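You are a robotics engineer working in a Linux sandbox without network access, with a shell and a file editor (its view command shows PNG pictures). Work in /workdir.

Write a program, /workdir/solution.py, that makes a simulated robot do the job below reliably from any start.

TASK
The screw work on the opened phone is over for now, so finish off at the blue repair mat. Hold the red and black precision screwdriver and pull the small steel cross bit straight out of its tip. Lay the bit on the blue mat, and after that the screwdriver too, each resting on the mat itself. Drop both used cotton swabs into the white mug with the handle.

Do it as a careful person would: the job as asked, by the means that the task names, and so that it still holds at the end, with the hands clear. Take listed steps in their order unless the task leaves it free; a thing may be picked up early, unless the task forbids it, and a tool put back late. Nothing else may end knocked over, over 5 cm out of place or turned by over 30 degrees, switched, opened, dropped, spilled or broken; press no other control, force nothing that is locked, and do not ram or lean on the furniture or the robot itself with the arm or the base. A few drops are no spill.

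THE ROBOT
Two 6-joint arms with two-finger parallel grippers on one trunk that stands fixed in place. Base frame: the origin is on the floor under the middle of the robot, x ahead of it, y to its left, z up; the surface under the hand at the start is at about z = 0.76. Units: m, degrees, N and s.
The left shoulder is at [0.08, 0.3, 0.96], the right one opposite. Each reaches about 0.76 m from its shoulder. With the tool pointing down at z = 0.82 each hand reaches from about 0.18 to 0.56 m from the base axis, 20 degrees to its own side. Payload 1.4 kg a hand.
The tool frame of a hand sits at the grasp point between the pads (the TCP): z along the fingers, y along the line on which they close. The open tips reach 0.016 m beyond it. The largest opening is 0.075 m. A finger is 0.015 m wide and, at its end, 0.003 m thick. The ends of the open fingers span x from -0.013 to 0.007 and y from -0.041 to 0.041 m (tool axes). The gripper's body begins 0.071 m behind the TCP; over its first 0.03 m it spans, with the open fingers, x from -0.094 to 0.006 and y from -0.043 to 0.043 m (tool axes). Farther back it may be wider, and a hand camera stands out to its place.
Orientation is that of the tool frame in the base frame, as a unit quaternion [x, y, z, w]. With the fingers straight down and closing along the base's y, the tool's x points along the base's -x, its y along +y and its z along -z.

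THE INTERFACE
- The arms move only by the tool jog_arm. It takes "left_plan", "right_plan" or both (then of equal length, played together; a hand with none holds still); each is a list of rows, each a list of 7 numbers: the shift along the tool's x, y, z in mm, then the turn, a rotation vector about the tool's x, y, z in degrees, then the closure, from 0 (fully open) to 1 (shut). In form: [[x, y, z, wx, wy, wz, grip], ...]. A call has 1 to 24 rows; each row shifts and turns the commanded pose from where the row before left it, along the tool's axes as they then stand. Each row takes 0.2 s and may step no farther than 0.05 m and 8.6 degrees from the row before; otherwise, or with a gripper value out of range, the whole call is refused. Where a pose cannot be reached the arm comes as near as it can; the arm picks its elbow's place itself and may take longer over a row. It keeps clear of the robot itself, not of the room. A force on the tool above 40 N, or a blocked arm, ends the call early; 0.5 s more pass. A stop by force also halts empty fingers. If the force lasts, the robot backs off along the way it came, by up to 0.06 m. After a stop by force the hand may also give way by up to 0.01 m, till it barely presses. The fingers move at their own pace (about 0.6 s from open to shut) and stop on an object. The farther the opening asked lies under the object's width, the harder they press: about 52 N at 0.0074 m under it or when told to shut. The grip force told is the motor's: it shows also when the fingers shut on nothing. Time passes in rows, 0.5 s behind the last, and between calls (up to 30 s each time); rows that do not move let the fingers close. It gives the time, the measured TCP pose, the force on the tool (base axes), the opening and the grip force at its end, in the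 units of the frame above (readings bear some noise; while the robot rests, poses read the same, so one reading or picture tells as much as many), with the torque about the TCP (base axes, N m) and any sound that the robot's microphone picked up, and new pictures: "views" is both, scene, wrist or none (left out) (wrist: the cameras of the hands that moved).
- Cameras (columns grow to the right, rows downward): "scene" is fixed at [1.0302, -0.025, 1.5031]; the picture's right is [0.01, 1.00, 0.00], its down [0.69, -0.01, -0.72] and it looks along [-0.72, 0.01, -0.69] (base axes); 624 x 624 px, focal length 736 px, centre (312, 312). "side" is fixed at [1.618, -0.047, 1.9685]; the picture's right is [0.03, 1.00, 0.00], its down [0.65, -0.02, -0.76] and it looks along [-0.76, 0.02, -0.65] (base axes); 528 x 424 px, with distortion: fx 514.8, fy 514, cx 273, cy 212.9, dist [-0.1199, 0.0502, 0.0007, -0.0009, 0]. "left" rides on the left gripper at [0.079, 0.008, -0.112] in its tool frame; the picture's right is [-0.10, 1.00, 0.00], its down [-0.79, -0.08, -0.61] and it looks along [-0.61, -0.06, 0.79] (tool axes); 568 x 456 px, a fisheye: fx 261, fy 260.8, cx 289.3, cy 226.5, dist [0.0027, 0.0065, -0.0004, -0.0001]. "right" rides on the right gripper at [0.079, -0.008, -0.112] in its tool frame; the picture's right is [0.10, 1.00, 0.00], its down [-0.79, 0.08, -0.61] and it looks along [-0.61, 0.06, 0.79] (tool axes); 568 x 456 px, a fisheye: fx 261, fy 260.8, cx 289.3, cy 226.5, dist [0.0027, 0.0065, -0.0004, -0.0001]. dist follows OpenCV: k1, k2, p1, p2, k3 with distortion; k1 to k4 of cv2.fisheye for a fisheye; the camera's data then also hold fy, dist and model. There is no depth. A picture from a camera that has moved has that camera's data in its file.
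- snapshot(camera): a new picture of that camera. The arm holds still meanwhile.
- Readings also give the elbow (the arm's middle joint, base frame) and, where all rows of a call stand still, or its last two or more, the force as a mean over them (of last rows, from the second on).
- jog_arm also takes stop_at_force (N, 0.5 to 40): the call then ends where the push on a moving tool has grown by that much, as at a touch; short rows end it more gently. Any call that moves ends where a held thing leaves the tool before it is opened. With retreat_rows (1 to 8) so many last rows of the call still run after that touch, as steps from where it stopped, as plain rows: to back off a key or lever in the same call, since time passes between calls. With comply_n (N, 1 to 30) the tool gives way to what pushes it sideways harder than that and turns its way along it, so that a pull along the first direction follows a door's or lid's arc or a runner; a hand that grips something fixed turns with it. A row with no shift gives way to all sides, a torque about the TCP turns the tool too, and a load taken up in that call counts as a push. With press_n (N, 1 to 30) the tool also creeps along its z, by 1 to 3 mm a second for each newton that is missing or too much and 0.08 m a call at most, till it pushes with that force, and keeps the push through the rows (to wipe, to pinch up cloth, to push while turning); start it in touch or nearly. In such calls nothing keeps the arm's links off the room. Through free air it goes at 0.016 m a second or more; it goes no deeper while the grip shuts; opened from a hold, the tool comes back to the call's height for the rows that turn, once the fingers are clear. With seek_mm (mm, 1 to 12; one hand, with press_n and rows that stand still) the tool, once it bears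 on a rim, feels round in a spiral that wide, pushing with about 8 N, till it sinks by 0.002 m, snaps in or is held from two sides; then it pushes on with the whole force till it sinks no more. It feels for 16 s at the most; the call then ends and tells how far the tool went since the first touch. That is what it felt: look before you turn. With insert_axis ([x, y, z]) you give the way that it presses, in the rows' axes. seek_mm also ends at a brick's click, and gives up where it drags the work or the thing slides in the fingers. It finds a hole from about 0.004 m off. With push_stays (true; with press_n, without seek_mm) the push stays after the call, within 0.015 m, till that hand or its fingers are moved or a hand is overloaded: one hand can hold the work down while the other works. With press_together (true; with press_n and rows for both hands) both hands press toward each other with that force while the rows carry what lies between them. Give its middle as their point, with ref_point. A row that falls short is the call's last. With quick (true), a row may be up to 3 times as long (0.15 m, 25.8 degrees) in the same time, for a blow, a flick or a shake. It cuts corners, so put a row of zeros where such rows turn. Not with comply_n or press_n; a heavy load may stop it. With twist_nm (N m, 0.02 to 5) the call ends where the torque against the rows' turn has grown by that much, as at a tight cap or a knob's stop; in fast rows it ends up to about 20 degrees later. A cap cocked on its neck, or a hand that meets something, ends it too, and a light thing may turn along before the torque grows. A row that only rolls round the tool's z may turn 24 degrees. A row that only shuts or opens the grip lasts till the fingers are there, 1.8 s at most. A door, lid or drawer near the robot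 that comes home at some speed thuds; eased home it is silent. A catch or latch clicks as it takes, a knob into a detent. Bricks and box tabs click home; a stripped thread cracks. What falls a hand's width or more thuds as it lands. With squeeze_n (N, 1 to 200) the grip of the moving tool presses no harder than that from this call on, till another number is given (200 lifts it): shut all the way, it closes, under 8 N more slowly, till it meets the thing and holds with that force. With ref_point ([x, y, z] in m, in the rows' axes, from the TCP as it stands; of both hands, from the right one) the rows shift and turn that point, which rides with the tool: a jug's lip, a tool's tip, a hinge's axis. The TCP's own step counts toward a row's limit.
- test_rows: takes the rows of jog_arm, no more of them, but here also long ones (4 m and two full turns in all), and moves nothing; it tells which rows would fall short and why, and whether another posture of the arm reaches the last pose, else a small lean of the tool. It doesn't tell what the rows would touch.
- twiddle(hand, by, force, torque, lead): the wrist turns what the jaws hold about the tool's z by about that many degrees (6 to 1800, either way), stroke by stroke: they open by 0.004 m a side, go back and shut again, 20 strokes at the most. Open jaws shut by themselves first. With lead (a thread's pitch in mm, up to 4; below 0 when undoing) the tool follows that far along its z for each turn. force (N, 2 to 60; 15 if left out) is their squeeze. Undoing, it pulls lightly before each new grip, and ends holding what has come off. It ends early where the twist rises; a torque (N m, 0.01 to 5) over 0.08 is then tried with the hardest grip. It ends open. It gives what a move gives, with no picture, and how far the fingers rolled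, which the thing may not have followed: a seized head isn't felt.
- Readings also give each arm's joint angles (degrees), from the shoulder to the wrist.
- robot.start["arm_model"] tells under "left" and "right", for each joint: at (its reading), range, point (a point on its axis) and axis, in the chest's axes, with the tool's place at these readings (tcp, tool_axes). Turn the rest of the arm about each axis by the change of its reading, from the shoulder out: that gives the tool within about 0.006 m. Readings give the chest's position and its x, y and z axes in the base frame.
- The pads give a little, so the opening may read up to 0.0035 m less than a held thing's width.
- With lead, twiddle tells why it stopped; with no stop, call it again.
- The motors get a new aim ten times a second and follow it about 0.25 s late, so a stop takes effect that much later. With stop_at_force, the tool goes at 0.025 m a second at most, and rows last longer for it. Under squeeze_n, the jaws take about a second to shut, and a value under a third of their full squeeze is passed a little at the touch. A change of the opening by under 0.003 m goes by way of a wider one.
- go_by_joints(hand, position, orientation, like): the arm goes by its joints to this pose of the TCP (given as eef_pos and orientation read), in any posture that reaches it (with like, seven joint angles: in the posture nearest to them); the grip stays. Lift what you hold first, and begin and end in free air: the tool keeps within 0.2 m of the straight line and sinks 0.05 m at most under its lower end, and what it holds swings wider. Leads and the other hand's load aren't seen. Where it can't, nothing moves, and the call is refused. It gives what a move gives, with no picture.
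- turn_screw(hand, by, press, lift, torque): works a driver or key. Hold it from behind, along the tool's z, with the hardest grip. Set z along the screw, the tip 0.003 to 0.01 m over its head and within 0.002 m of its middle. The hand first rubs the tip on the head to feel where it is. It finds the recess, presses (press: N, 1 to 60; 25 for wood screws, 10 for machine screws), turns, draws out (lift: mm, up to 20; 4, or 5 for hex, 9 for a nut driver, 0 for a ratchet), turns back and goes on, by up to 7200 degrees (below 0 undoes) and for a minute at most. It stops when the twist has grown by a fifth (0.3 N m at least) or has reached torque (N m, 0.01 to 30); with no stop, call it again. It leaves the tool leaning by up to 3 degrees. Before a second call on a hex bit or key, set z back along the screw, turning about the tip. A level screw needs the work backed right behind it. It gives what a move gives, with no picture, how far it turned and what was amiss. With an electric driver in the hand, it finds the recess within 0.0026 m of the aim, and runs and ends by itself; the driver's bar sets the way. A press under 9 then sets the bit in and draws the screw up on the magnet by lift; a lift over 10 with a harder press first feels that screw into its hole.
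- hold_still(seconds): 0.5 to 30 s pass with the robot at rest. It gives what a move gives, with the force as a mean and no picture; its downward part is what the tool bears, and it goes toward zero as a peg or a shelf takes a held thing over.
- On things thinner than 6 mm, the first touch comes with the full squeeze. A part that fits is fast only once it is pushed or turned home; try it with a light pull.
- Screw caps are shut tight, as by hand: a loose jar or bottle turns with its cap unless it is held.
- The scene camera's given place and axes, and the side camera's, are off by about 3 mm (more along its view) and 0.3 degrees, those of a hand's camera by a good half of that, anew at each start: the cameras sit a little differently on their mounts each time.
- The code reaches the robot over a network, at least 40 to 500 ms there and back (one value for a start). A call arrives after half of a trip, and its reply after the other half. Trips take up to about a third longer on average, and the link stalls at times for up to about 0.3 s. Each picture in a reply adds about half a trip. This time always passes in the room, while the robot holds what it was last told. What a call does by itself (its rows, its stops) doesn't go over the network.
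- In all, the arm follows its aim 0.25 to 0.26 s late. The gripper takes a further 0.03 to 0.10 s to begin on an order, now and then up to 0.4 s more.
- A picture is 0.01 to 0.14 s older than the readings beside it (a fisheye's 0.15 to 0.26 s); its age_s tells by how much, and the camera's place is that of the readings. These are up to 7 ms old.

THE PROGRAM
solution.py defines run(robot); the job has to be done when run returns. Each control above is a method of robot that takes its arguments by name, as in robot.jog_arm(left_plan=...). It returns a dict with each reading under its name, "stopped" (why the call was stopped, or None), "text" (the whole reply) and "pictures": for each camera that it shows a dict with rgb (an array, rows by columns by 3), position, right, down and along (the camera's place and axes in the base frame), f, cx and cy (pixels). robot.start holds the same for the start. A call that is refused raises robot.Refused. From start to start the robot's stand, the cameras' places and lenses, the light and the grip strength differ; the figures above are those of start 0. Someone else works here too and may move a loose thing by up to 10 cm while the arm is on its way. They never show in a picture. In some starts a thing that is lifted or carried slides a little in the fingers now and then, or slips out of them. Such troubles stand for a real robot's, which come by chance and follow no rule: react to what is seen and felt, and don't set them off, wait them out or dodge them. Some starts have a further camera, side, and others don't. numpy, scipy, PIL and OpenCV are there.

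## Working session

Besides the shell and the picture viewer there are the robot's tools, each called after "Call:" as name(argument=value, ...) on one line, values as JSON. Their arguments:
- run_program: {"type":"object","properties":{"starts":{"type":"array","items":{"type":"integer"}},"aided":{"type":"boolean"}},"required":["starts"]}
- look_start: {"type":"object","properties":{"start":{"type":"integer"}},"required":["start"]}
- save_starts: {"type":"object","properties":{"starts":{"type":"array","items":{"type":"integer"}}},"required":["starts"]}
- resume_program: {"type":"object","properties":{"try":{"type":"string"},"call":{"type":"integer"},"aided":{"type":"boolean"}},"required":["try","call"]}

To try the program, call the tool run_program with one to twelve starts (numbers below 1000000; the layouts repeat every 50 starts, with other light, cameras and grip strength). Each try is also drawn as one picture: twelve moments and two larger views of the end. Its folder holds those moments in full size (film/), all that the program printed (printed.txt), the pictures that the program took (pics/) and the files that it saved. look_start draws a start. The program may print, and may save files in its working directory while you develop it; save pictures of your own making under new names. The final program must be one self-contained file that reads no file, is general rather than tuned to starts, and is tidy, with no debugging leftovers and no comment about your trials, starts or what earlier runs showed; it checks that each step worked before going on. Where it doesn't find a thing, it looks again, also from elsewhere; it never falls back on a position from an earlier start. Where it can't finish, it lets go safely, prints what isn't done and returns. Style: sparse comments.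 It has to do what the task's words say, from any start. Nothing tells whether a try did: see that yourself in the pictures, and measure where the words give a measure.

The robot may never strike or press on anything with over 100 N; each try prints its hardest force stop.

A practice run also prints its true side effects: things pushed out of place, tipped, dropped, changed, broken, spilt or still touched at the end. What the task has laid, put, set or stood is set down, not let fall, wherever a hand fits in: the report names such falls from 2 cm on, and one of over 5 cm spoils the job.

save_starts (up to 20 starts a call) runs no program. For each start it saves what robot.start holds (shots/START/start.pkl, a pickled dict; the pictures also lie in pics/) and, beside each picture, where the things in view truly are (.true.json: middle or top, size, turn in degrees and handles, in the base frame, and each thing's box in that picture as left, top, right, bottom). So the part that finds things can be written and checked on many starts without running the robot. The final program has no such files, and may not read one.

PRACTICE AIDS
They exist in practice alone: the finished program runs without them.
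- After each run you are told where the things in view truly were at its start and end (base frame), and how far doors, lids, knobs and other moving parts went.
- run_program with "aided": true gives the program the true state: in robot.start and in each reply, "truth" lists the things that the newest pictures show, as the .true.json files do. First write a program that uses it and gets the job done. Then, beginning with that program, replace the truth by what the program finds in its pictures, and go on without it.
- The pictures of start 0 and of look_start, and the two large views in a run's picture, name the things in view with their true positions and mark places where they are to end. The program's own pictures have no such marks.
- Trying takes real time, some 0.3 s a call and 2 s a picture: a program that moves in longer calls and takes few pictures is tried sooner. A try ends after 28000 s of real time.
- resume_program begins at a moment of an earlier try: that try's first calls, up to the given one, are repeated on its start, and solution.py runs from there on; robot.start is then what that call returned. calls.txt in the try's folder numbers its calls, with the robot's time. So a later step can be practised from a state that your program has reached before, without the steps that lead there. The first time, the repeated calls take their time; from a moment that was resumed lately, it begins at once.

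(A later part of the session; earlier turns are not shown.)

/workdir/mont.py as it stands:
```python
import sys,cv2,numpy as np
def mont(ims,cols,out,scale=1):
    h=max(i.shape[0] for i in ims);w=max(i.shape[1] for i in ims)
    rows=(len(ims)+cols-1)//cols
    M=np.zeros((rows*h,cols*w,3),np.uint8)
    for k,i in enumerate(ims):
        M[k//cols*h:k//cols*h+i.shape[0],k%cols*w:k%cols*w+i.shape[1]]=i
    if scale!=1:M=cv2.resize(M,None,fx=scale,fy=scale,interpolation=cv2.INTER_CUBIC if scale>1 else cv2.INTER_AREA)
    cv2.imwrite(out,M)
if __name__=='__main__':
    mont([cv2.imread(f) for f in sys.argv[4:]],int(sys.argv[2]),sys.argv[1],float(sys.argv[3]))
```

View /workdir/tmp/m0.png

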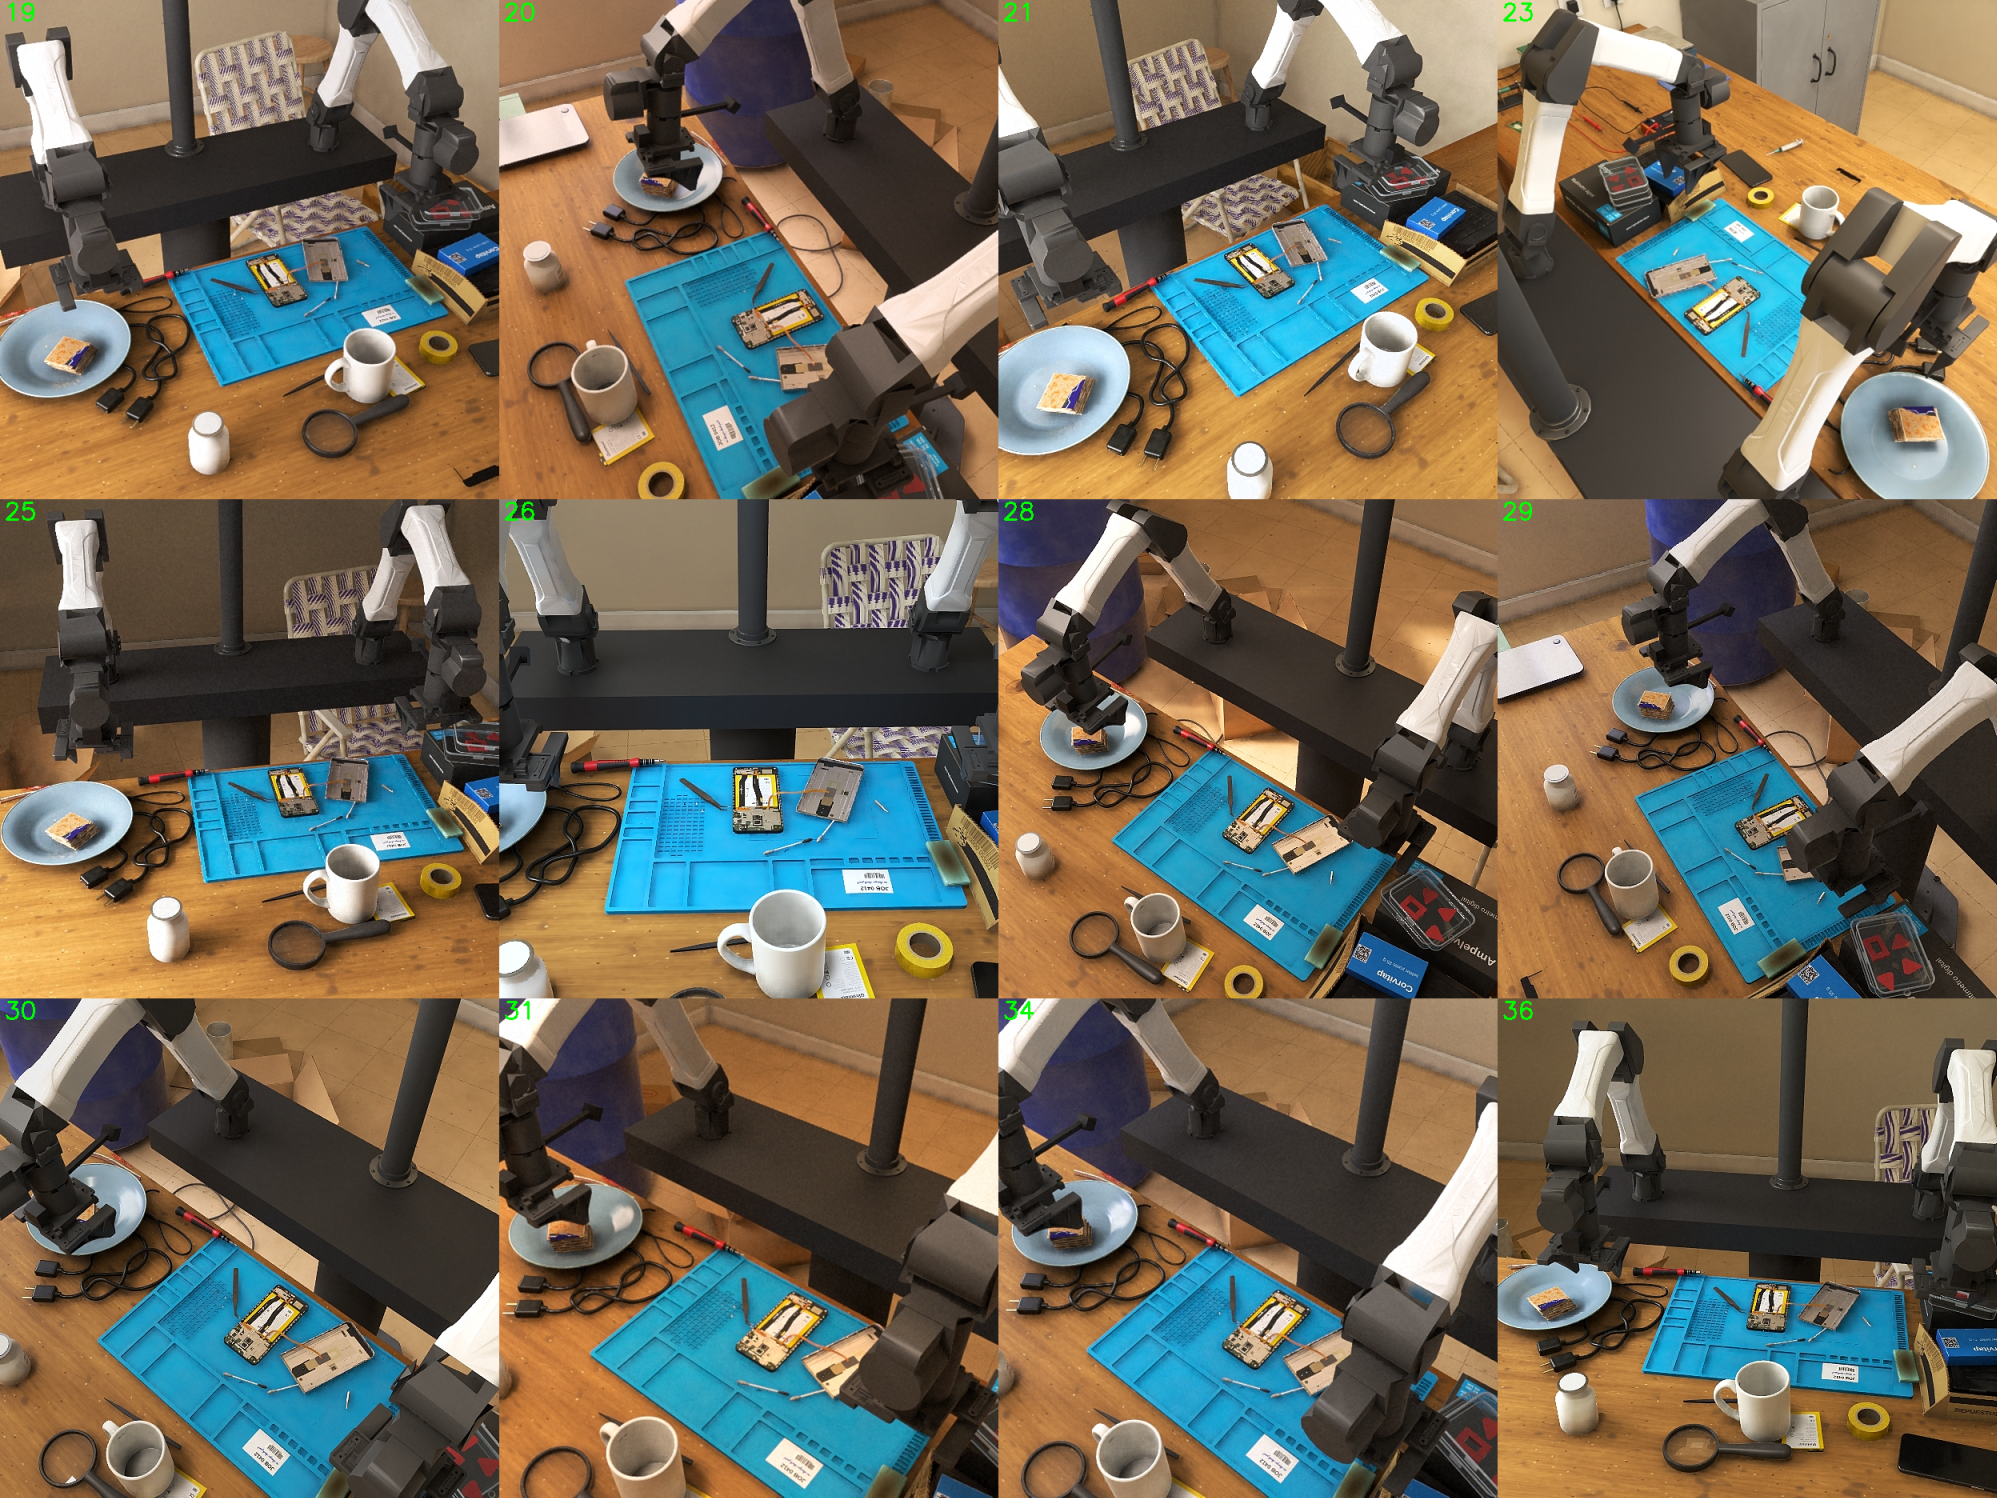

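View /workdir/tmp/a.png

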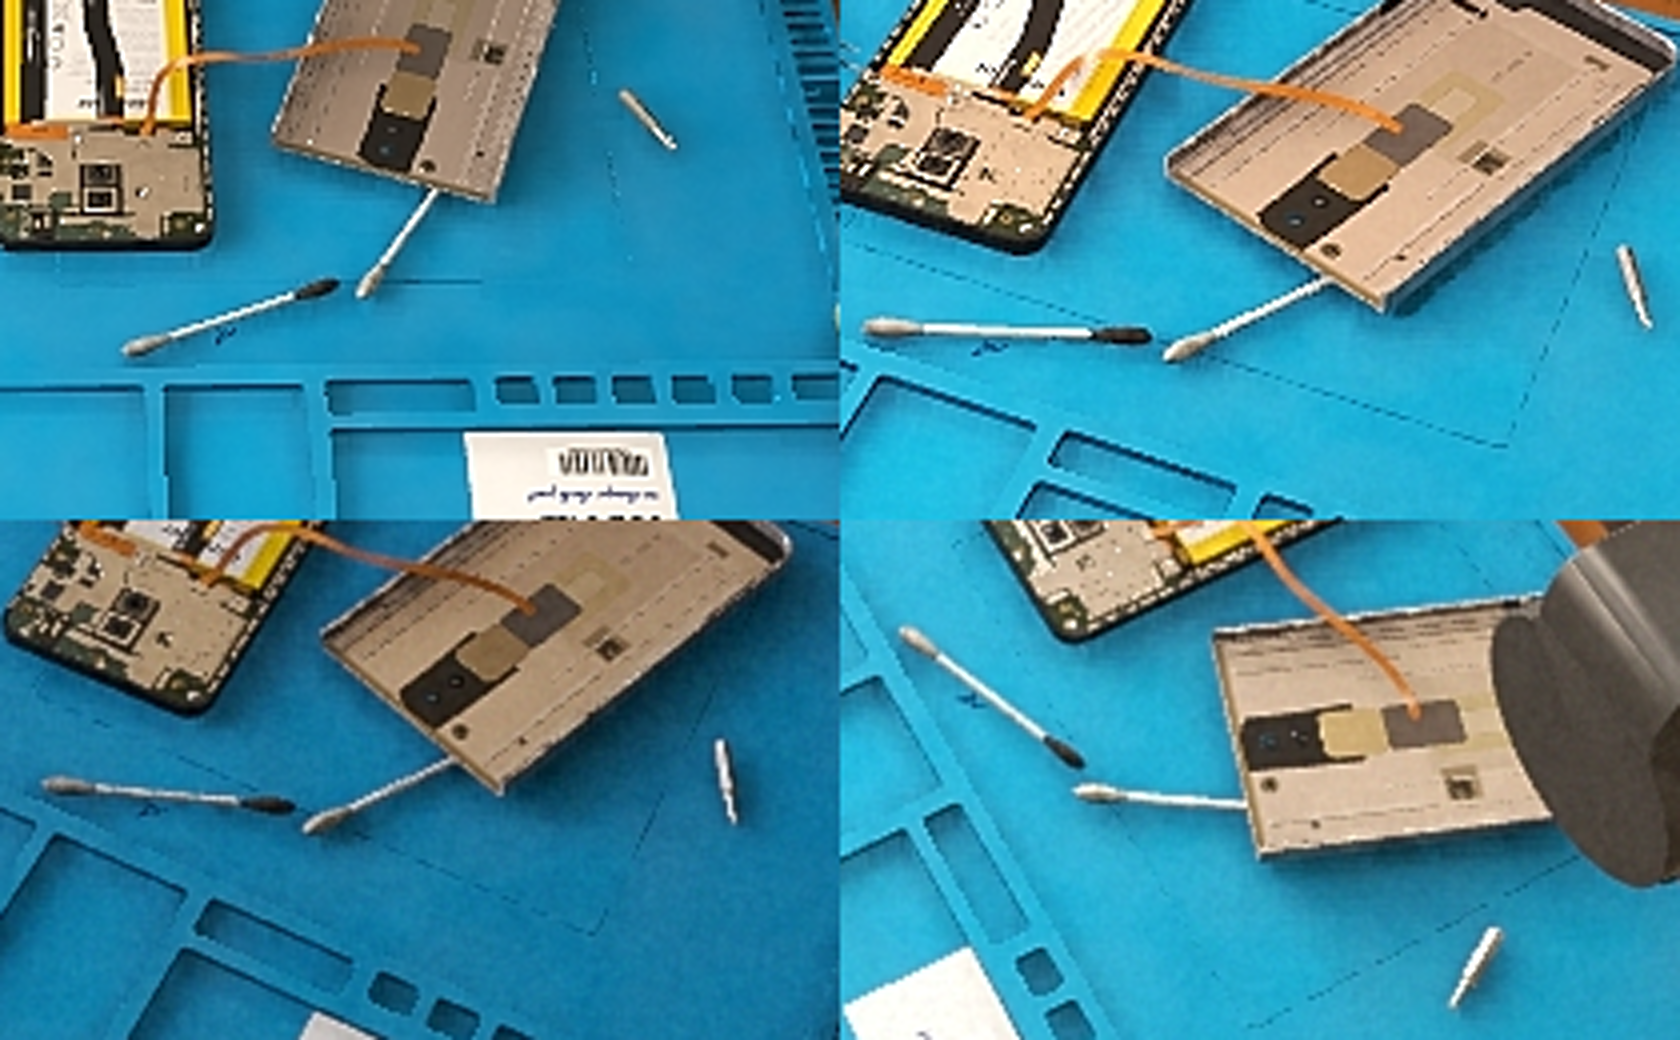

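View /workdir/tmp/b.png

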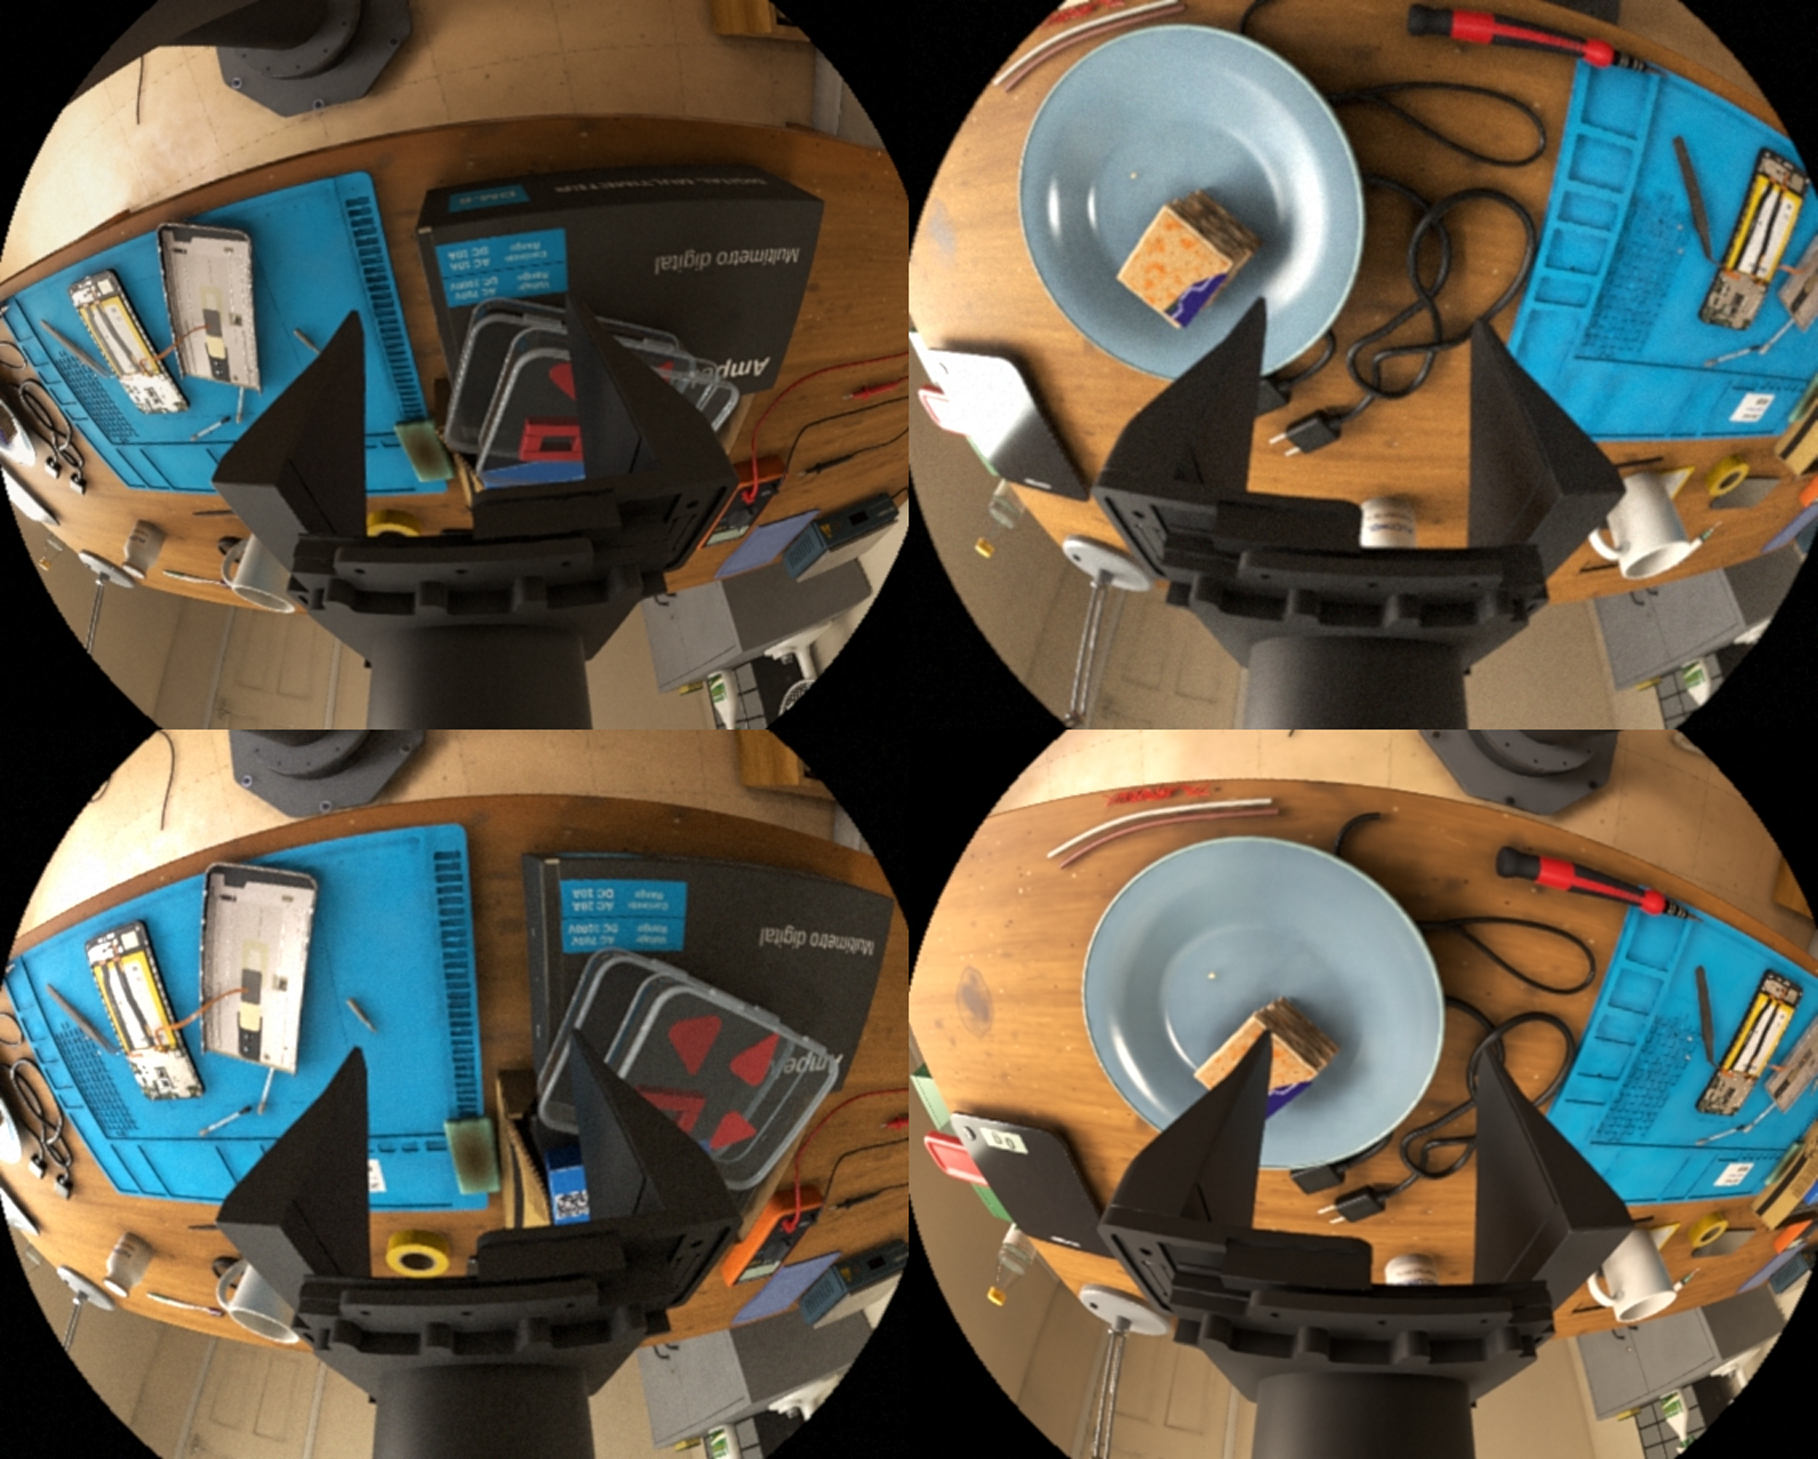

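```bash
cd /workdir; mkdir -p dev; cat > dev/base0.py <<'E'
import pickle
import numpy as np, cv2
from scipy.spatial.transform import Rotation as Rot
np.set_printoptions(precision=4, suppress=True, linewidth=200)
def rv(v): return Rot.from_rotvec(np.asarray(v,float)).as_matrix()
def vr(R): return Rot.from_matrix(R).as_rotvec()
def tool(head, tilt=0., side=0.):
    """head: bearing of tool -x; tilt: fingers lean toward the heading"""
    return rv([0,0,np.radians(head)])@rv([np.radians(side),0,0])@rv([0,-np.radians(tilt),0])@np.diag([-1.,1,-1])
class Kin:
    def __init__(s, m, chest):
        s.idx=[i for i,a in enumerate(m['axis']) if np.linalg.norm(a)>.5]
        s.at=np.radians(m['at'])[s.idx]; s.rng=np.radians(m['range'])[s.idx]
        s.pt=np.array(m['point'])[s.idx]+chest; a=np.array(m['axis'])[s.idx]; s.ax=a/np.linalg.norm(a,axis=1)[:,None]
        s.p=np.array(m['tcp'])+chest; s.R=Rot.from_matrix(np.array(m['tool_axes']).T).as_matrix()
    def fk(s,q):
        R=np.eye(3);t=np.zeros(3);A=[];P=[]
        for a,p,d in zip(s.ax,s.pt,q-s.at):
            A.append(R@a);P.append(R@p+t);Q=cv2.Rodrigues(a*d)[0]
            t=t+R@(p-Q@p);R=R@Q
        return R@s.p+t,R@s.R,np.array(A),np.array(P)
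    def ik(s,p,R,q=None,margin=0):
        q=s.at.copy() if q is None else q.copy()
        for _ in range(80):
            pp,RR,A,P=s.fk(q); e=np.r_[p-pp,.2*vr(R@RR.T)]
            if np.linalg.norm(e)<1e-4:break
            J=np.r_[np.cross(A,pp-P).T,.2*A.T]
            d=np.linalg.solve(J.T@J+1e-4*np.eye(6),J.T@e)
            q=np.clip(q+d/max(1,abs(d).max()/.3),s.rng[:,0]+margin,s.rng[:,1]-margin)
        return q,np.linalg.norm(e)
class Dev:
    def __init__(s,robot):
        s.robot=robot;s.r=robot.start;s.log=[]
        s.cmd={h:s.pose(h) for h in('left','right')};s.g={h:0. for h in s.cmd}
        s.log.append(('start',{},s.r,dict(s.cmd)))
    def pose(s,h): return np.array(s.r[h+'_eef_pos']),Rot.from_quat(s.r[h+'_orientation']).as_matrix()
    def call(s,n,**k):
        r=getattr(s.robot,n)(**k)
        if 'left_eef_pos' in r:s.r=r
        s.log.append((n,k,r,dict(s.cmd)));return r
    def save(s): pickle.dump(s.log,open('log.pkl','wb'))
    def move(s,h,p=None,R=None,g=None,step=.03,still=1,**k):
        p0,R0=s.cmd[h];p=p0 if p is None else np.array(p,float);R=R0 if R is None else R
        if g is not None:s.g[h]=g
        w=vr(R0.T@R);n=int(max(1,np.ceil(np.linalg.norm(p-p0)/step),np.ceil(np.degrees(np.linalg.norm(w))/8)))
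        rows=[[*map(float,(R0@rv(w*i/n)).T@(p-p0)/n*1000),*map(float,np.degrees(w/n)),s.g[h]] for i in range(n)]+[[0]*6+[s.g[h]]]*still
        s.cmd[h]=(p,R)
        r=s.call('jog_arm',**{h+'_plan':rows},**k)
        q,Q=s.pose(h)
        print(len(s.log)-1,h,'t',r['clock'],'cmd',p,'err',((q-p)*1000).round(1),np.degrees(vr(Q@R.T)).round(1),'F',r[h+'_contact_force'],'op',r[h+'_opening'],r[h+'_grip_force'],r['stopped'])
        return r
E
cat > dev/e1.py <<'E'
def run(robot):
    d=Dev(robot)
    try:
        for h in('left','right'):
            d.move(h,d.cmd[h][0]+[0,0,.06],tool(0))
        for i in range(3): d.move('left')
        print(d.r['text'])
        d.move('left',[.42,.12,.95],tool(-25),views='wrist')
        d.move('left',[.44,.06,.88],tool(-30),views='wrist')
        d.move('left',[.44,.06,.83],tool(-30),views='wrist')
        d.move('left',[.46,.04,.81],tool(-69,10),g=.7,views='wrist')
        for i in range(6): d.move('left',d.cmd['left'][0]+[.002,0,0])
        for i in range(6): d.move('left',d.cmd['left'][0]-[.002,0,0])
        for i in range(6): d.move('left',d.cmd['left'][0]+[0,0,.002])
        for i in range(6): d.move('left',d.cmd['left'][0]-[0,0,.002])
        r=d.call('snapshot',camera='left'); print(r['text'],list(r))
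        d.move('left',[.40,.15,.86],tool(-90,0),g=0,views='wrist')
        d.move('left',[.50,.15,.86],tool(0,20),g=0,views='wrist')
        d.move('left',[.36,.15,.86],tool(30,0),g=0,views='wrist')
        d.move('left',[.36,.22,.95],tool(0,0),g=0)
        d.move('right',[.40,-.1,.93],tool(25),views='wrist')
        d.move('right',[.46,-.08,.84],tool(30,10),views='wrist')
        d.move('right',[.29,-.21,.88],tool(100,0),views='wrist')
        d.move('right',[.277,-.216,.83],tool(100,0),g=.5,views='wrist')
        d.move('right',[.30,-.216,.88],tool(10,0),g=.5)
        d.move('right',[.277,-.216,.83],tool(-80,0),g=.5,views='both')
        d.move('right',[.35,-.15,.92],tool(0,0),g=.8)
        d.move('right',[.42,-.05,.90],tool(0,0,45),g=.8)
        d.move('left',[.36,.05,.90],tool(0,0,-45),g=1,views='both')
        d.call('snapshot',camera='right')
        d.move('right',[.42,-.05,.92],tool(0,0,45),g=0)
        d.move('left',[.35,-.01,.87],tool(0,0,-45),g=1,views='both')
        d.call('snapshot',camera='right')
    finally: d.save()
E
cat dev/base0.py dev/e1.py > solution.py
```

```text
(no output)
```

Call:
run_program(starts=[0], aided=true)

```text
start 0: the program ran to its end; ended at 73 s after 51 calls; force stops 0; side effects: none; picture: runs/003_start0/film.png
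truly, at the start (base frame, m): precision screwdriver middle [0.277, -0.216, 0.772], turned 10.0 degrees; silicone repair mat middle [0.418, 0.028, 0.763], turned -90.0 degrees; used cotton swab middle [0.459, 0.037, 0.765], turned -69.0 degrees; mug middle [0.658, 0.004, 0.808], turned -90.0 degrees; used cotton swab middle [0.42, 0.099, 0.765], turned 147.0 degrees; pry pick middle [0.36, 0.348, 0.855], turned -80.0 degrees; foam pad case lid middle [0.378, 0.345, 0.851], turned to -0.0 degrees (shut 0.0, open 170.0); black foam pad middle [0.378, 0.345, 0.837], turned -109.0 degrees; foam pad case middle [0.378, 0.345, 0.84], turned -109.0 degrees; pry pick case lid middle [0.382, 0.361, 0.873], turned to -0.0 degrees (shut 0.0, open 170.0); plastic spacer frame middle [0.395, 0.338, 0.857], turned -100.0 degrees; pry pick case middle [0.382, 0.361, 0.862], turned -109.0 degrees; pry pick middle [0.365, 0.387, 0.855], turned 60.0 degrees; multimeter box lid middle [0.348, 0.389, 0.83], turned to -0.0 degrees (shut 0.0, open 150.0); black extension lead middle [0.451, -0.278, 0.765]; pry pick middle [0.412, 0.389, 0.855], turned -10.0 degrees
truly, at the end (base frame, m): precision screwdriver middle [0.277, -0.216, 0.772], turned 10.0 degrees; silicone repair mat middle [0.418, 0.028, 0.763], turned -90.0 degrees; used cotton swab middle [0.459, 0.037, 0.765], turned -69.0 degrees; mug middle [0.658, 0.004, 0.808], turned -90.0 degrees; used cotton swab middle [0.42, 0.099, 0.765], turned 147.0 degrees; board flex cable middle [0.343, -0.001, 0.77], turned -90.0 degrees; screen flex cable middle [0.343, -0.022, 0.77], turned -90.0 degrees; phone battery middle [0.345, -0.003, 0.768], turned -90.0 degrees; flex bracket middle [0.386, -0.012, 0.77], turned -90.0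 degrees; opened phone middle [0.357, -0.003, 0.767], turned -90.0 degrees; battery bracket middle [0.388, 0.021, 0.77], turned -90.0 degrees; sensor ribbon middle [0.361, 0.053, 0.775]; charging port plate middle [0.296, -0.018, 0.769], turned -90.0 degrees; speaker module middle [0.294, -0.003, 0.767], turned -90.0 degrees; tweezer leaf middle [0.34, -0.089, 0.767], turned to 3.2 degrees (shut 3.0, open 0.0); bent tweezers middle [0.345, -0.081, 0.763], turned 41.0 degrees
truly, parts that move: foam pad case lid turns from 0 (shut) to 170 (open) degrees: -0 at the start, -0 to -0 on the way, -0 at the end; pry pick case lid turns from 0 (shut) to 170 (open) degrees: -0 at the start, -0 to -0 on the way, -0 at the end; multimeter box lid turns from 0 (shut) to 150 (open) degrees: -0 at the start, -0 to -0 on the way, -0 at the end; tweezer leaf turns from 3 (shut) to 0 (open) degrees: 3.2 at the start, 3.2 to 3.2 on the way, 3.2 at the end; screwdriver swivel cap turns from 0 (shut) to 360 (open) degrees: 0 at the start, 0 to 0 on the way, 0 at the end
0.7 -0.1] F [1.6, -0.2, -1.3] op 0.0228 0.0 None
28 left t 33.3 cmd [0.46 0.04 0.82] err [-1.2  4.1 -8.2] [ 0.7  0.7 -0.1] F [2.9, -1.3, -1.3] op 0.0228 0.1 None
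29 left t 34.3 cmd [0.46  0.04  0.818] err [-1.2  4.  -6.3] [ 0.7  0.7 -0.1] F [0.7, -0.5, -0.8] op 0.0228 0.1 None
30 left t 35.4 cmd [0.46  0.04  0.816] err [-0.1  3.  -4.4] [ 0.5  0.5 -0.1] F [4.3, -1.7, -0.4] op 0.0228 0.0 None
31 left t 36.4 cmd [0.46  0.04  0.814] err [ 0.1  3.  -3.2] [ 0.5  0.3 -0.1] F [4.6, -2.9, 0.3] op 0.0228 0.1 None
32 left t 37.5 cmd [0.46  0.04  0.812] err [ 0.9  2.1 -1.3] [ 0.4  0.1 -0.1] F [3.2, -0.8, 0.2] op 0.0228 0.0 None
33 left t 38.5 cmd [0.46 0.04 0.81] err [ 1.2  1.8 -0.6] [ 0.2 -0.  -0.1] F [3.6, -1.1, 0.3] op 0.0228 0.1 None
taken ['stopped', 'text', 'taken', 'truth', 'pictures']
35 left t 40.6 cmd [0.4  0.15 0.86] err [ 0.4 -1.  -2.7] [0.2 0.5 0.2] F [1.6, -0.7, -0.9] op 0.0745 0.1 None
36 left t 43.9 cmd [0.5  0.15 0.86] err [-2.6 -2.2  3. ] [ 0.1  0.1 -0.6] F [-4.5, 2.3, -0.8] op 0.0745 0.1 None
37 left t 45.8 cmd [0.36 0.15 0.86] err [ 1.2  0.9 -3.8] [ 0.5  0.3 -0.2] F [2.9, -1.1, -1.5] op 0.0745 0.0 None
38 left t 47.5 cmd [0.36 0.22 0.95] err [-1.  -1.3 -4.6] [0.3 1.  0.3] F [-0.6, -0.1, -2.0] op 0.0745 0.0 None
39 right t 49.8 cmd [ 0.4  -0.1   0.93] err [ 1.3 -2.2  1.9] [ 0.  -0.2  0.1] F [-5.4, -3.8, -1.8] op 0.0749 0.0 None
40 right t 51.5 cmd [ 0.46 -0.08  0.84] err [0.5 3.7 7.2] [ 0.3 -0.7 -0.2] F [0.4, 1.0, 1.7] op 0.0749 0.2 None
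41 right t 54.2 cmd [ 0.29 -0.21  0.88] err [ 0.5  0.8 -0.4] [ 0.4  0.1 -0.4] F [3.8, 2.1, 0.7] op 0.0749 0.2 None
42 right t 55.5 cmd [ 0.277 -0.216  0.83 ] err [0.4 0.3 4.2] [ 0.5 -0.1 -0.2] F [1.6, -0.7, 2.7] op 0.038 0.1 None
43 right t 58.8 cmd [ 0.3   -0.216  0.88 ] err [-1.1  0.2 -0.6] [0.1 0.  0.7] F [-2.2, 0.0, -0.2] op 0.038 0.1 None
44 right t 62.1 cmd [ 0.277 -0.216  0.83 ] err [-0.2  0.3 -0.3] [0.  0.4 0.4] F [3.1, 1.1, -1.3] op 0.038 0.1 None
45 right t 65.2 cmd [ 0.35 -0.15  0.92] err [ 0.4 -1.1  1.1] [ 0.3 -0.5 -0.5] F [-3.7, -3.1, -1.0] op 0.0148 0.0 None
46 right t 67.3 cmd [ 0.42 -0.05  0.9 ] err [-2.6 -0.7  0.1] [-0.5 -0.4  0.4] F [-4.2, -1.3, 0.3] op 0.0148 0.0 None
47 left t 69.4 cmd [0.36 0.05 0.9 ] err [3.9 0.2 2.2] [ 0.2 -0.7  0.1] F [0.3, 0.4, 1.3] op 0.0 40.2 None
49 right t 71.3 cmd [ 0.42 -0.05  0.92] err [-2.2 -0.9 -8.3] [-0.4  1.   0. ] F [1.8, 0.7, -1.7] op 0.0749 0.1 None
50 left t 72.8 cmd [ 0.35 -0.01  0.87] err [ 0.1 -1.4  3.5] [-0.4 -0.2 -0.3] F [-0.7, 1.6, 1.6] op 0.0 40.3 None
```

```bash
cd /workdir; ls runs/003_start0 runs/003_start0/pics | head -70 | tr '\n' ' '; head -55 runs/003_start0/printed.txt; head -5 runs/003_start0/calls.txt
```

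```text
runs/003_start0: calls.txt film film.png log.pkl pics printed.txt solution.py  runs/003_start0/pics: 000_left.json 000_left.png 000_right.json 000_right.png 000_scene.json 000_scene.png 000_side.json 000_side.png 007_left.json 007_left.png 008_left.json 008_left.png 009_left.json 009_left.png 011_left.json 011_left.png 041_left.json 041_left.png 042_left.json 042_left.png 043_left.json 043_left.png 045_left.json 045_left.png 047_right.json 047_right.png 049_right.json 049_right.png 050_right.json 050_right.png 051_right.json 051_right.png 054_right.json 054_right.png 054_scene.json 054_scene.png 058_left.json 058_left.png 058_scene.json 058_scene.png 059_right.json 059_right.png 061_left.json 061_left.png 061_scene.json 061_scene.png 062_right.json 062_right.png 1 left t 1.4 cmd [0.3055 0.2999 0.9449] err [-2.1 -0.1 -5.4] [ 0.3  0.7 -0.3] F [-0.1, 1.0, -2.5] op 0.0749 0.2 None
2 right t 2.7 cmd [ 0.3976 -0.3     0.9444] err [-1.1  0.  -5.3] [-0.1  0.9  0.2] F [-0.5, 0.0, -2.6] op 0.0749 0.2 None
3 left t 3.7 cmd [0.3055 0.2999 0.9449] err [-2.   0.  -5.2] [ 0.3  0.7 -0.3] F [-1.0, 0.4, -2.4] op 0.0749 0.1 None
4 left t 4.8 cmd [0.3055 0.2999 0.9449] err [-1.9  0.  -5.2] [ 0.3  0.7 -0.3] F [-0.3, -0.5, -2.3] op 0.0749 0.0 None
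5 left t 5.8 cmd [0.3055 0.2999 0.9449] err [-1.8  0.  -5.1] [ 0.3  0.7 -0.2] F [0.0, 0.5, -1.4] op 0.0749 0.1 None
clock: 5.8
left_eef_pos: [0.3037, 0.2999, 0.9398]
left_orientation: [0.002, 1.0, 0.003, -0.006]
left_contact_force: [0.0, 0.5, -1.4]
left_mean force: [-0.23, -0.29, -1.84]
left_wrist_torque: [-0.02, -0.05, -0.01]
left_opening: 0.0749
left_grip_force: 0.1
left_joint angles: [0.3, 4.8, 0.0, 108.9, 66.9, 90.3, 0.0]
left_elbow: [0.1021, 0.3, 1.2229]
right_eef_pos: [0.3968, -0.3002, 0.9392]
right_orientation: [-0.002, 1.0, -0.001, -0.007]
right_contact_force: [-1.4, 0.7, -1.6]
right_mean force: [-0.67, 0.16, -1.66]
right_wrist_torque: [-0.02, 0.02, 0.06]
right_opening: 0.0749
right_grip_force: 0.0
right_joint angles: [0.0, 25.3, 0.0, 83.0, 72.6, 90.1, -0.2]
right_elbow: [0.1932, -0.2999, 1.199]
left joints allow a turn about the tool's z of: [120.0, -120.0]
chest position: [0.0001, 0.0001, 0.9601]
chest axes: [[1.0, 0.0, 0.0], [0.0, 1.0, 0.0], [0.0, 0.0, 1.0]]
6 left t 8.2 cmd [0.42 0.12 0.95] err [-0.2  1.3  2.4] [-0.3 -0.5  0.5] F [-4.4, 2.6, -1.4] op 0.0749 0.0 None
7 left t 10.0 cmd [0.44 0.06 0.88] err [-2.1  2.8  2.4] [-0.1  0.1  0.2] F [-6.1, 3.8, -0.3] op 0.0749 0.0 None
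8 left t 11.3 cmd [0.44 0.06 0.83] err [ 2.9 -0.7  4.6] [-0.5 -0.6  0.2] F [0.2, 1.1, 1.4] op 0.0749 0.0 None
9 left t 13.4 cmd [0.46 0.04 0.81] err [ 0.2  2.7 -7.1] [0.7 0.5 0.5] F [7.6, -3.6, -0.6] op 0.0228 0.0 None
10 left t 14.5 cmd [0.462 0.04  0.81 ] err [-1.6  2.9 -7.3] [0.7 0.5 0.3] F [2.7, -0.9, -1.5] op 0.0228 0.2 None
11 left t 15.6 cmd [0.464 0.04  0.81 ] err [-2.1  2.1 -5.6] [0.4 0.4 0.2] F [-5.9, 3.4, -0.8] op 0.0228 0.0 None
12 left t 16.6 cmd [0.466 0.04  0.81 ] err [ 0.4  1.1 -0.1] [ 0.2 -0.2  0.2] F [-8.1, 4.8, -0.1] op 0.0228 0.0 None
13 left t 17.6 cmd [0.468 0.04  0.81 ] err [0.5 0.  2.7] [-0.1 -0.5  0.2] F [-4.8, 2.2, 0.5] op 0.0228 0.0 None
14 left t 18.7 cmd [0.47 0.04 0.81] err [-0.2 -0.2  3.9] [-0.1 -0.6 -0. ] F [-6.1, 3.4, 0.1] op 0.0228 0.1 None
15 left t 19.7 cmd [0.472 0.04  0.81 ] err [ 0.2 -1.3  3.2] [-0.1 -0.6  0. ] F [-4.9, 1.9, 0.3] op 0.0228 0.0 None
16 left t 20.8 cmd [0.47 0.04 0.81] err [ 2.1 -1.5  3.3] [-0.1 -0.6  0. ] F [0.4, -0.7, -0.1] op 0.0228 0.1 None
17 left t 21.8 cmd [0.468 0.04  0.81 ] err [ 2.2 -0.4  0.9] [ 0.  -0.4  0.1] F [-3.2, 0.9, 0.7] op 0.0228 0.1 None
18 left t 22.9 cmd [0.466 0.04  0.81 ] err [ 0.7  0.6 -3.2] [ 0.3  0.2 -0.1] F [3.3, -1.6, 0.4] op 0.0228 0.0 None
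19 left t 23.9 cmd [0.464 0.04  0.81 ] err [ 0.   2.  -6.5] [ 0.7  0.5 -0.1] F [4.7, -3.6, -1.7] op 0.0228 0.0 None
20 left t 24.9 cmd [0.462 0.04  0.81 ] err [-0.1  2.4 -7.7] [ 0.7  0.6 -0.2] F [5.1, -2.4, -0.5] op 0.0228 0.1 None
21 left t 26.0 cmd [0.46 0.04 0.81] err [ 0.5  3.2 -6.9] [ 0.7  0.6 -0.1] F [5.3, -3.0, -0.4] op 0.0228 0.1 None
22 left t 27.0 cmd [0.46  0.04  0.812] err [ 0.4  3.4 -7.4] [ 0.6  0.5 -0.1] F [5.8, -3.4, 0.0] op 0.0228 0.0 None
23 left t 28.1 cmd [0.46  0.04  0.814] err [ 0.6  3.1 -8.2] [ 0.6  0.4 -0.1] F [2.5, -1.9, -1.4] op 0.0228 0.1 None
24 left t 29.1 cmd [0.46  0.04  0.816] err [ 0.2  3.4 -9.7] [ 0.6  0.5 -0.1] F [2.8, -0.8, -2.3] op 0.0228 0.2 None
25 left t 30.2 cmd [0.46  0.04  0.818] err [-0.2  3.4 -8.9] [ 0.6  0.4 -0.1] F [1.7, -0.7, -1.5] op 0.0228 0.1 None
26 left t 31.2 cmd [0.46 0.04 0.82] err [ -1.5   4.2 -10.1] [ 0.8  0.7 -0.1] F [-0.1, 0.4, -2.3] op 0.0228 0.0 None
27 left t 32.2 cmd [0.46  0.04  0.822] err [ -1.3   4.1 -10.2] [ 0.7  0.7 -0.1] F [1.6, -0.2, -1.3] op 0.0228 0.0 None
28 left t 33.3 cmd [0.46 0.04 0.82] err [-1.2  4.1 -8.2] [ 0.7  0.7 -0.1] F [2.9, -1.3, -1.3] op 0.0228 0.1 None
29 left t 34.3 cmd [0.46  0.04  0.818] err [-1.2  4.  -6.3] [ 0.7  0.7 -0.1] F [0.7, -0.5, -0.8] op 0.0228 0.1 None
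30 left t 35.4 cmd [0.46  0.04  0.816] err [-0.1  3.  -4.4] [ 0.5  0.5 -0.1] F [4.3, -1.7, -0.4] op 0.0228 0.0 None
31 left t 36.4 cmd [0.46  0.04  0.814] err [ 0.1  3.  -3.2] [ 0.5  0.3 -0.1] F [4.6, -2.9, 0.3] op 0.0228 0.1 None
32 left t 37.5 cmd [0.46  0.04  0.812] err [ 0.9  2.1 -1.3] [ 0.4  0.1 -0.1] F [3.2, -0.8, 0.2] op 0.0228 0.0 None
33 left t 38.5 cmd [0.46 0.04 0.81] err [ 1.2  1.8 -0.6] [ 0.2 -0.  -0.1] F [3.6, -1.1, 0.3] op 0.0228 0.1 None
1 1.4 s jog_arm
2 2.7 s jog_arm
3 3.7 s jog_arm
4 4.8 s jog_arm
5 5.8 s jog_arm
```

View /workdir/runs/003_start0/film.png

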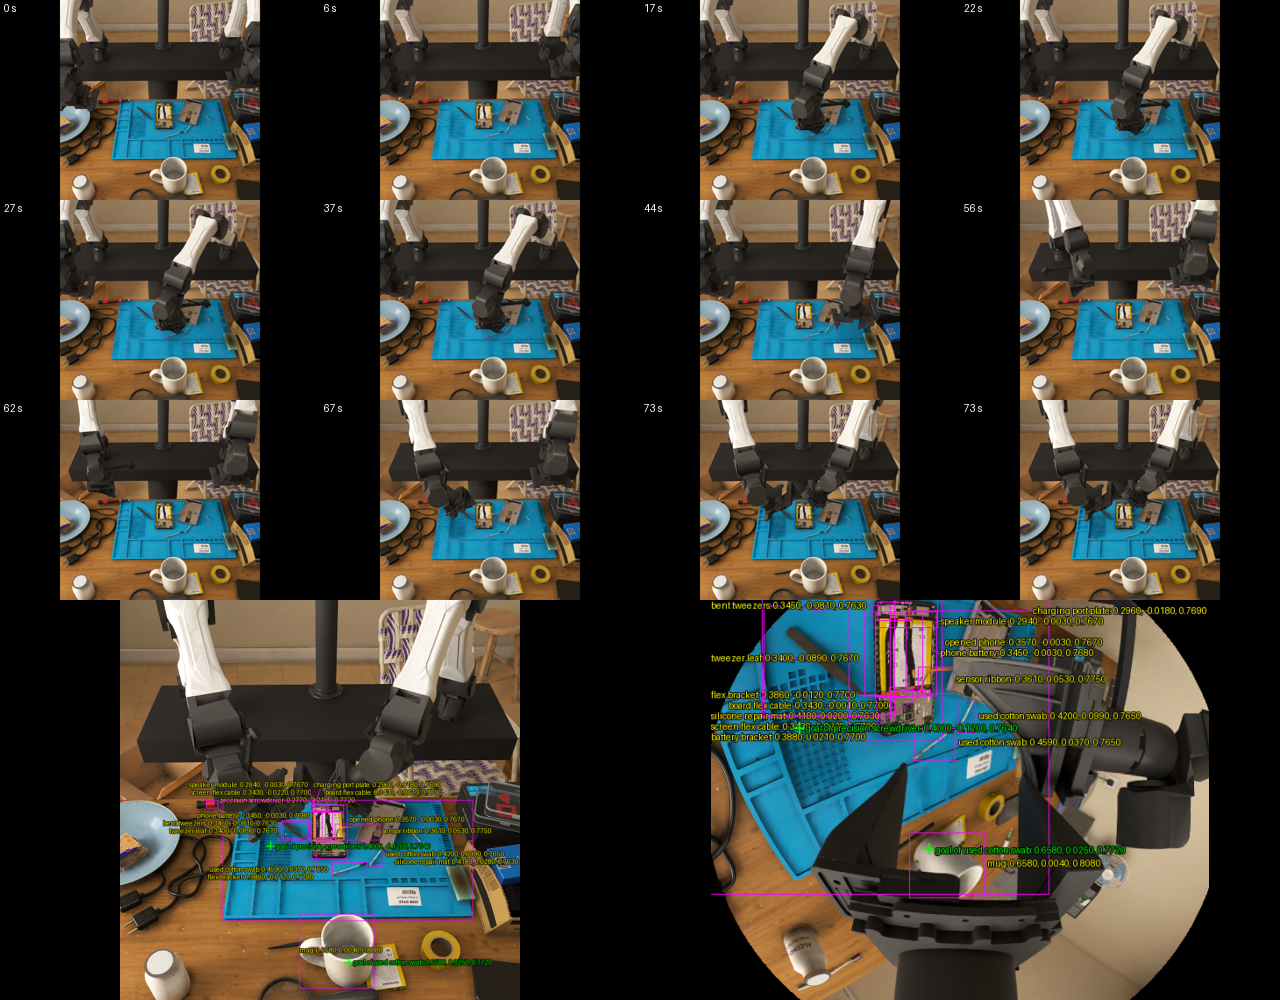

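```bash
cd /workdir; P=runs/003_start0/pics; python3 mont.py tmp/a.png 3 1.1 $P/008_left.png $P/009_left.png $P/011_left.png $P/049_right.png $P/051_right.png $P/054_right.png;  python3 mont.py tmp/b.png 2 1.6 $P/058_left.png $P/059_right.png $P/061_left.png $P/062_right.png
```

```text
(no output)
```

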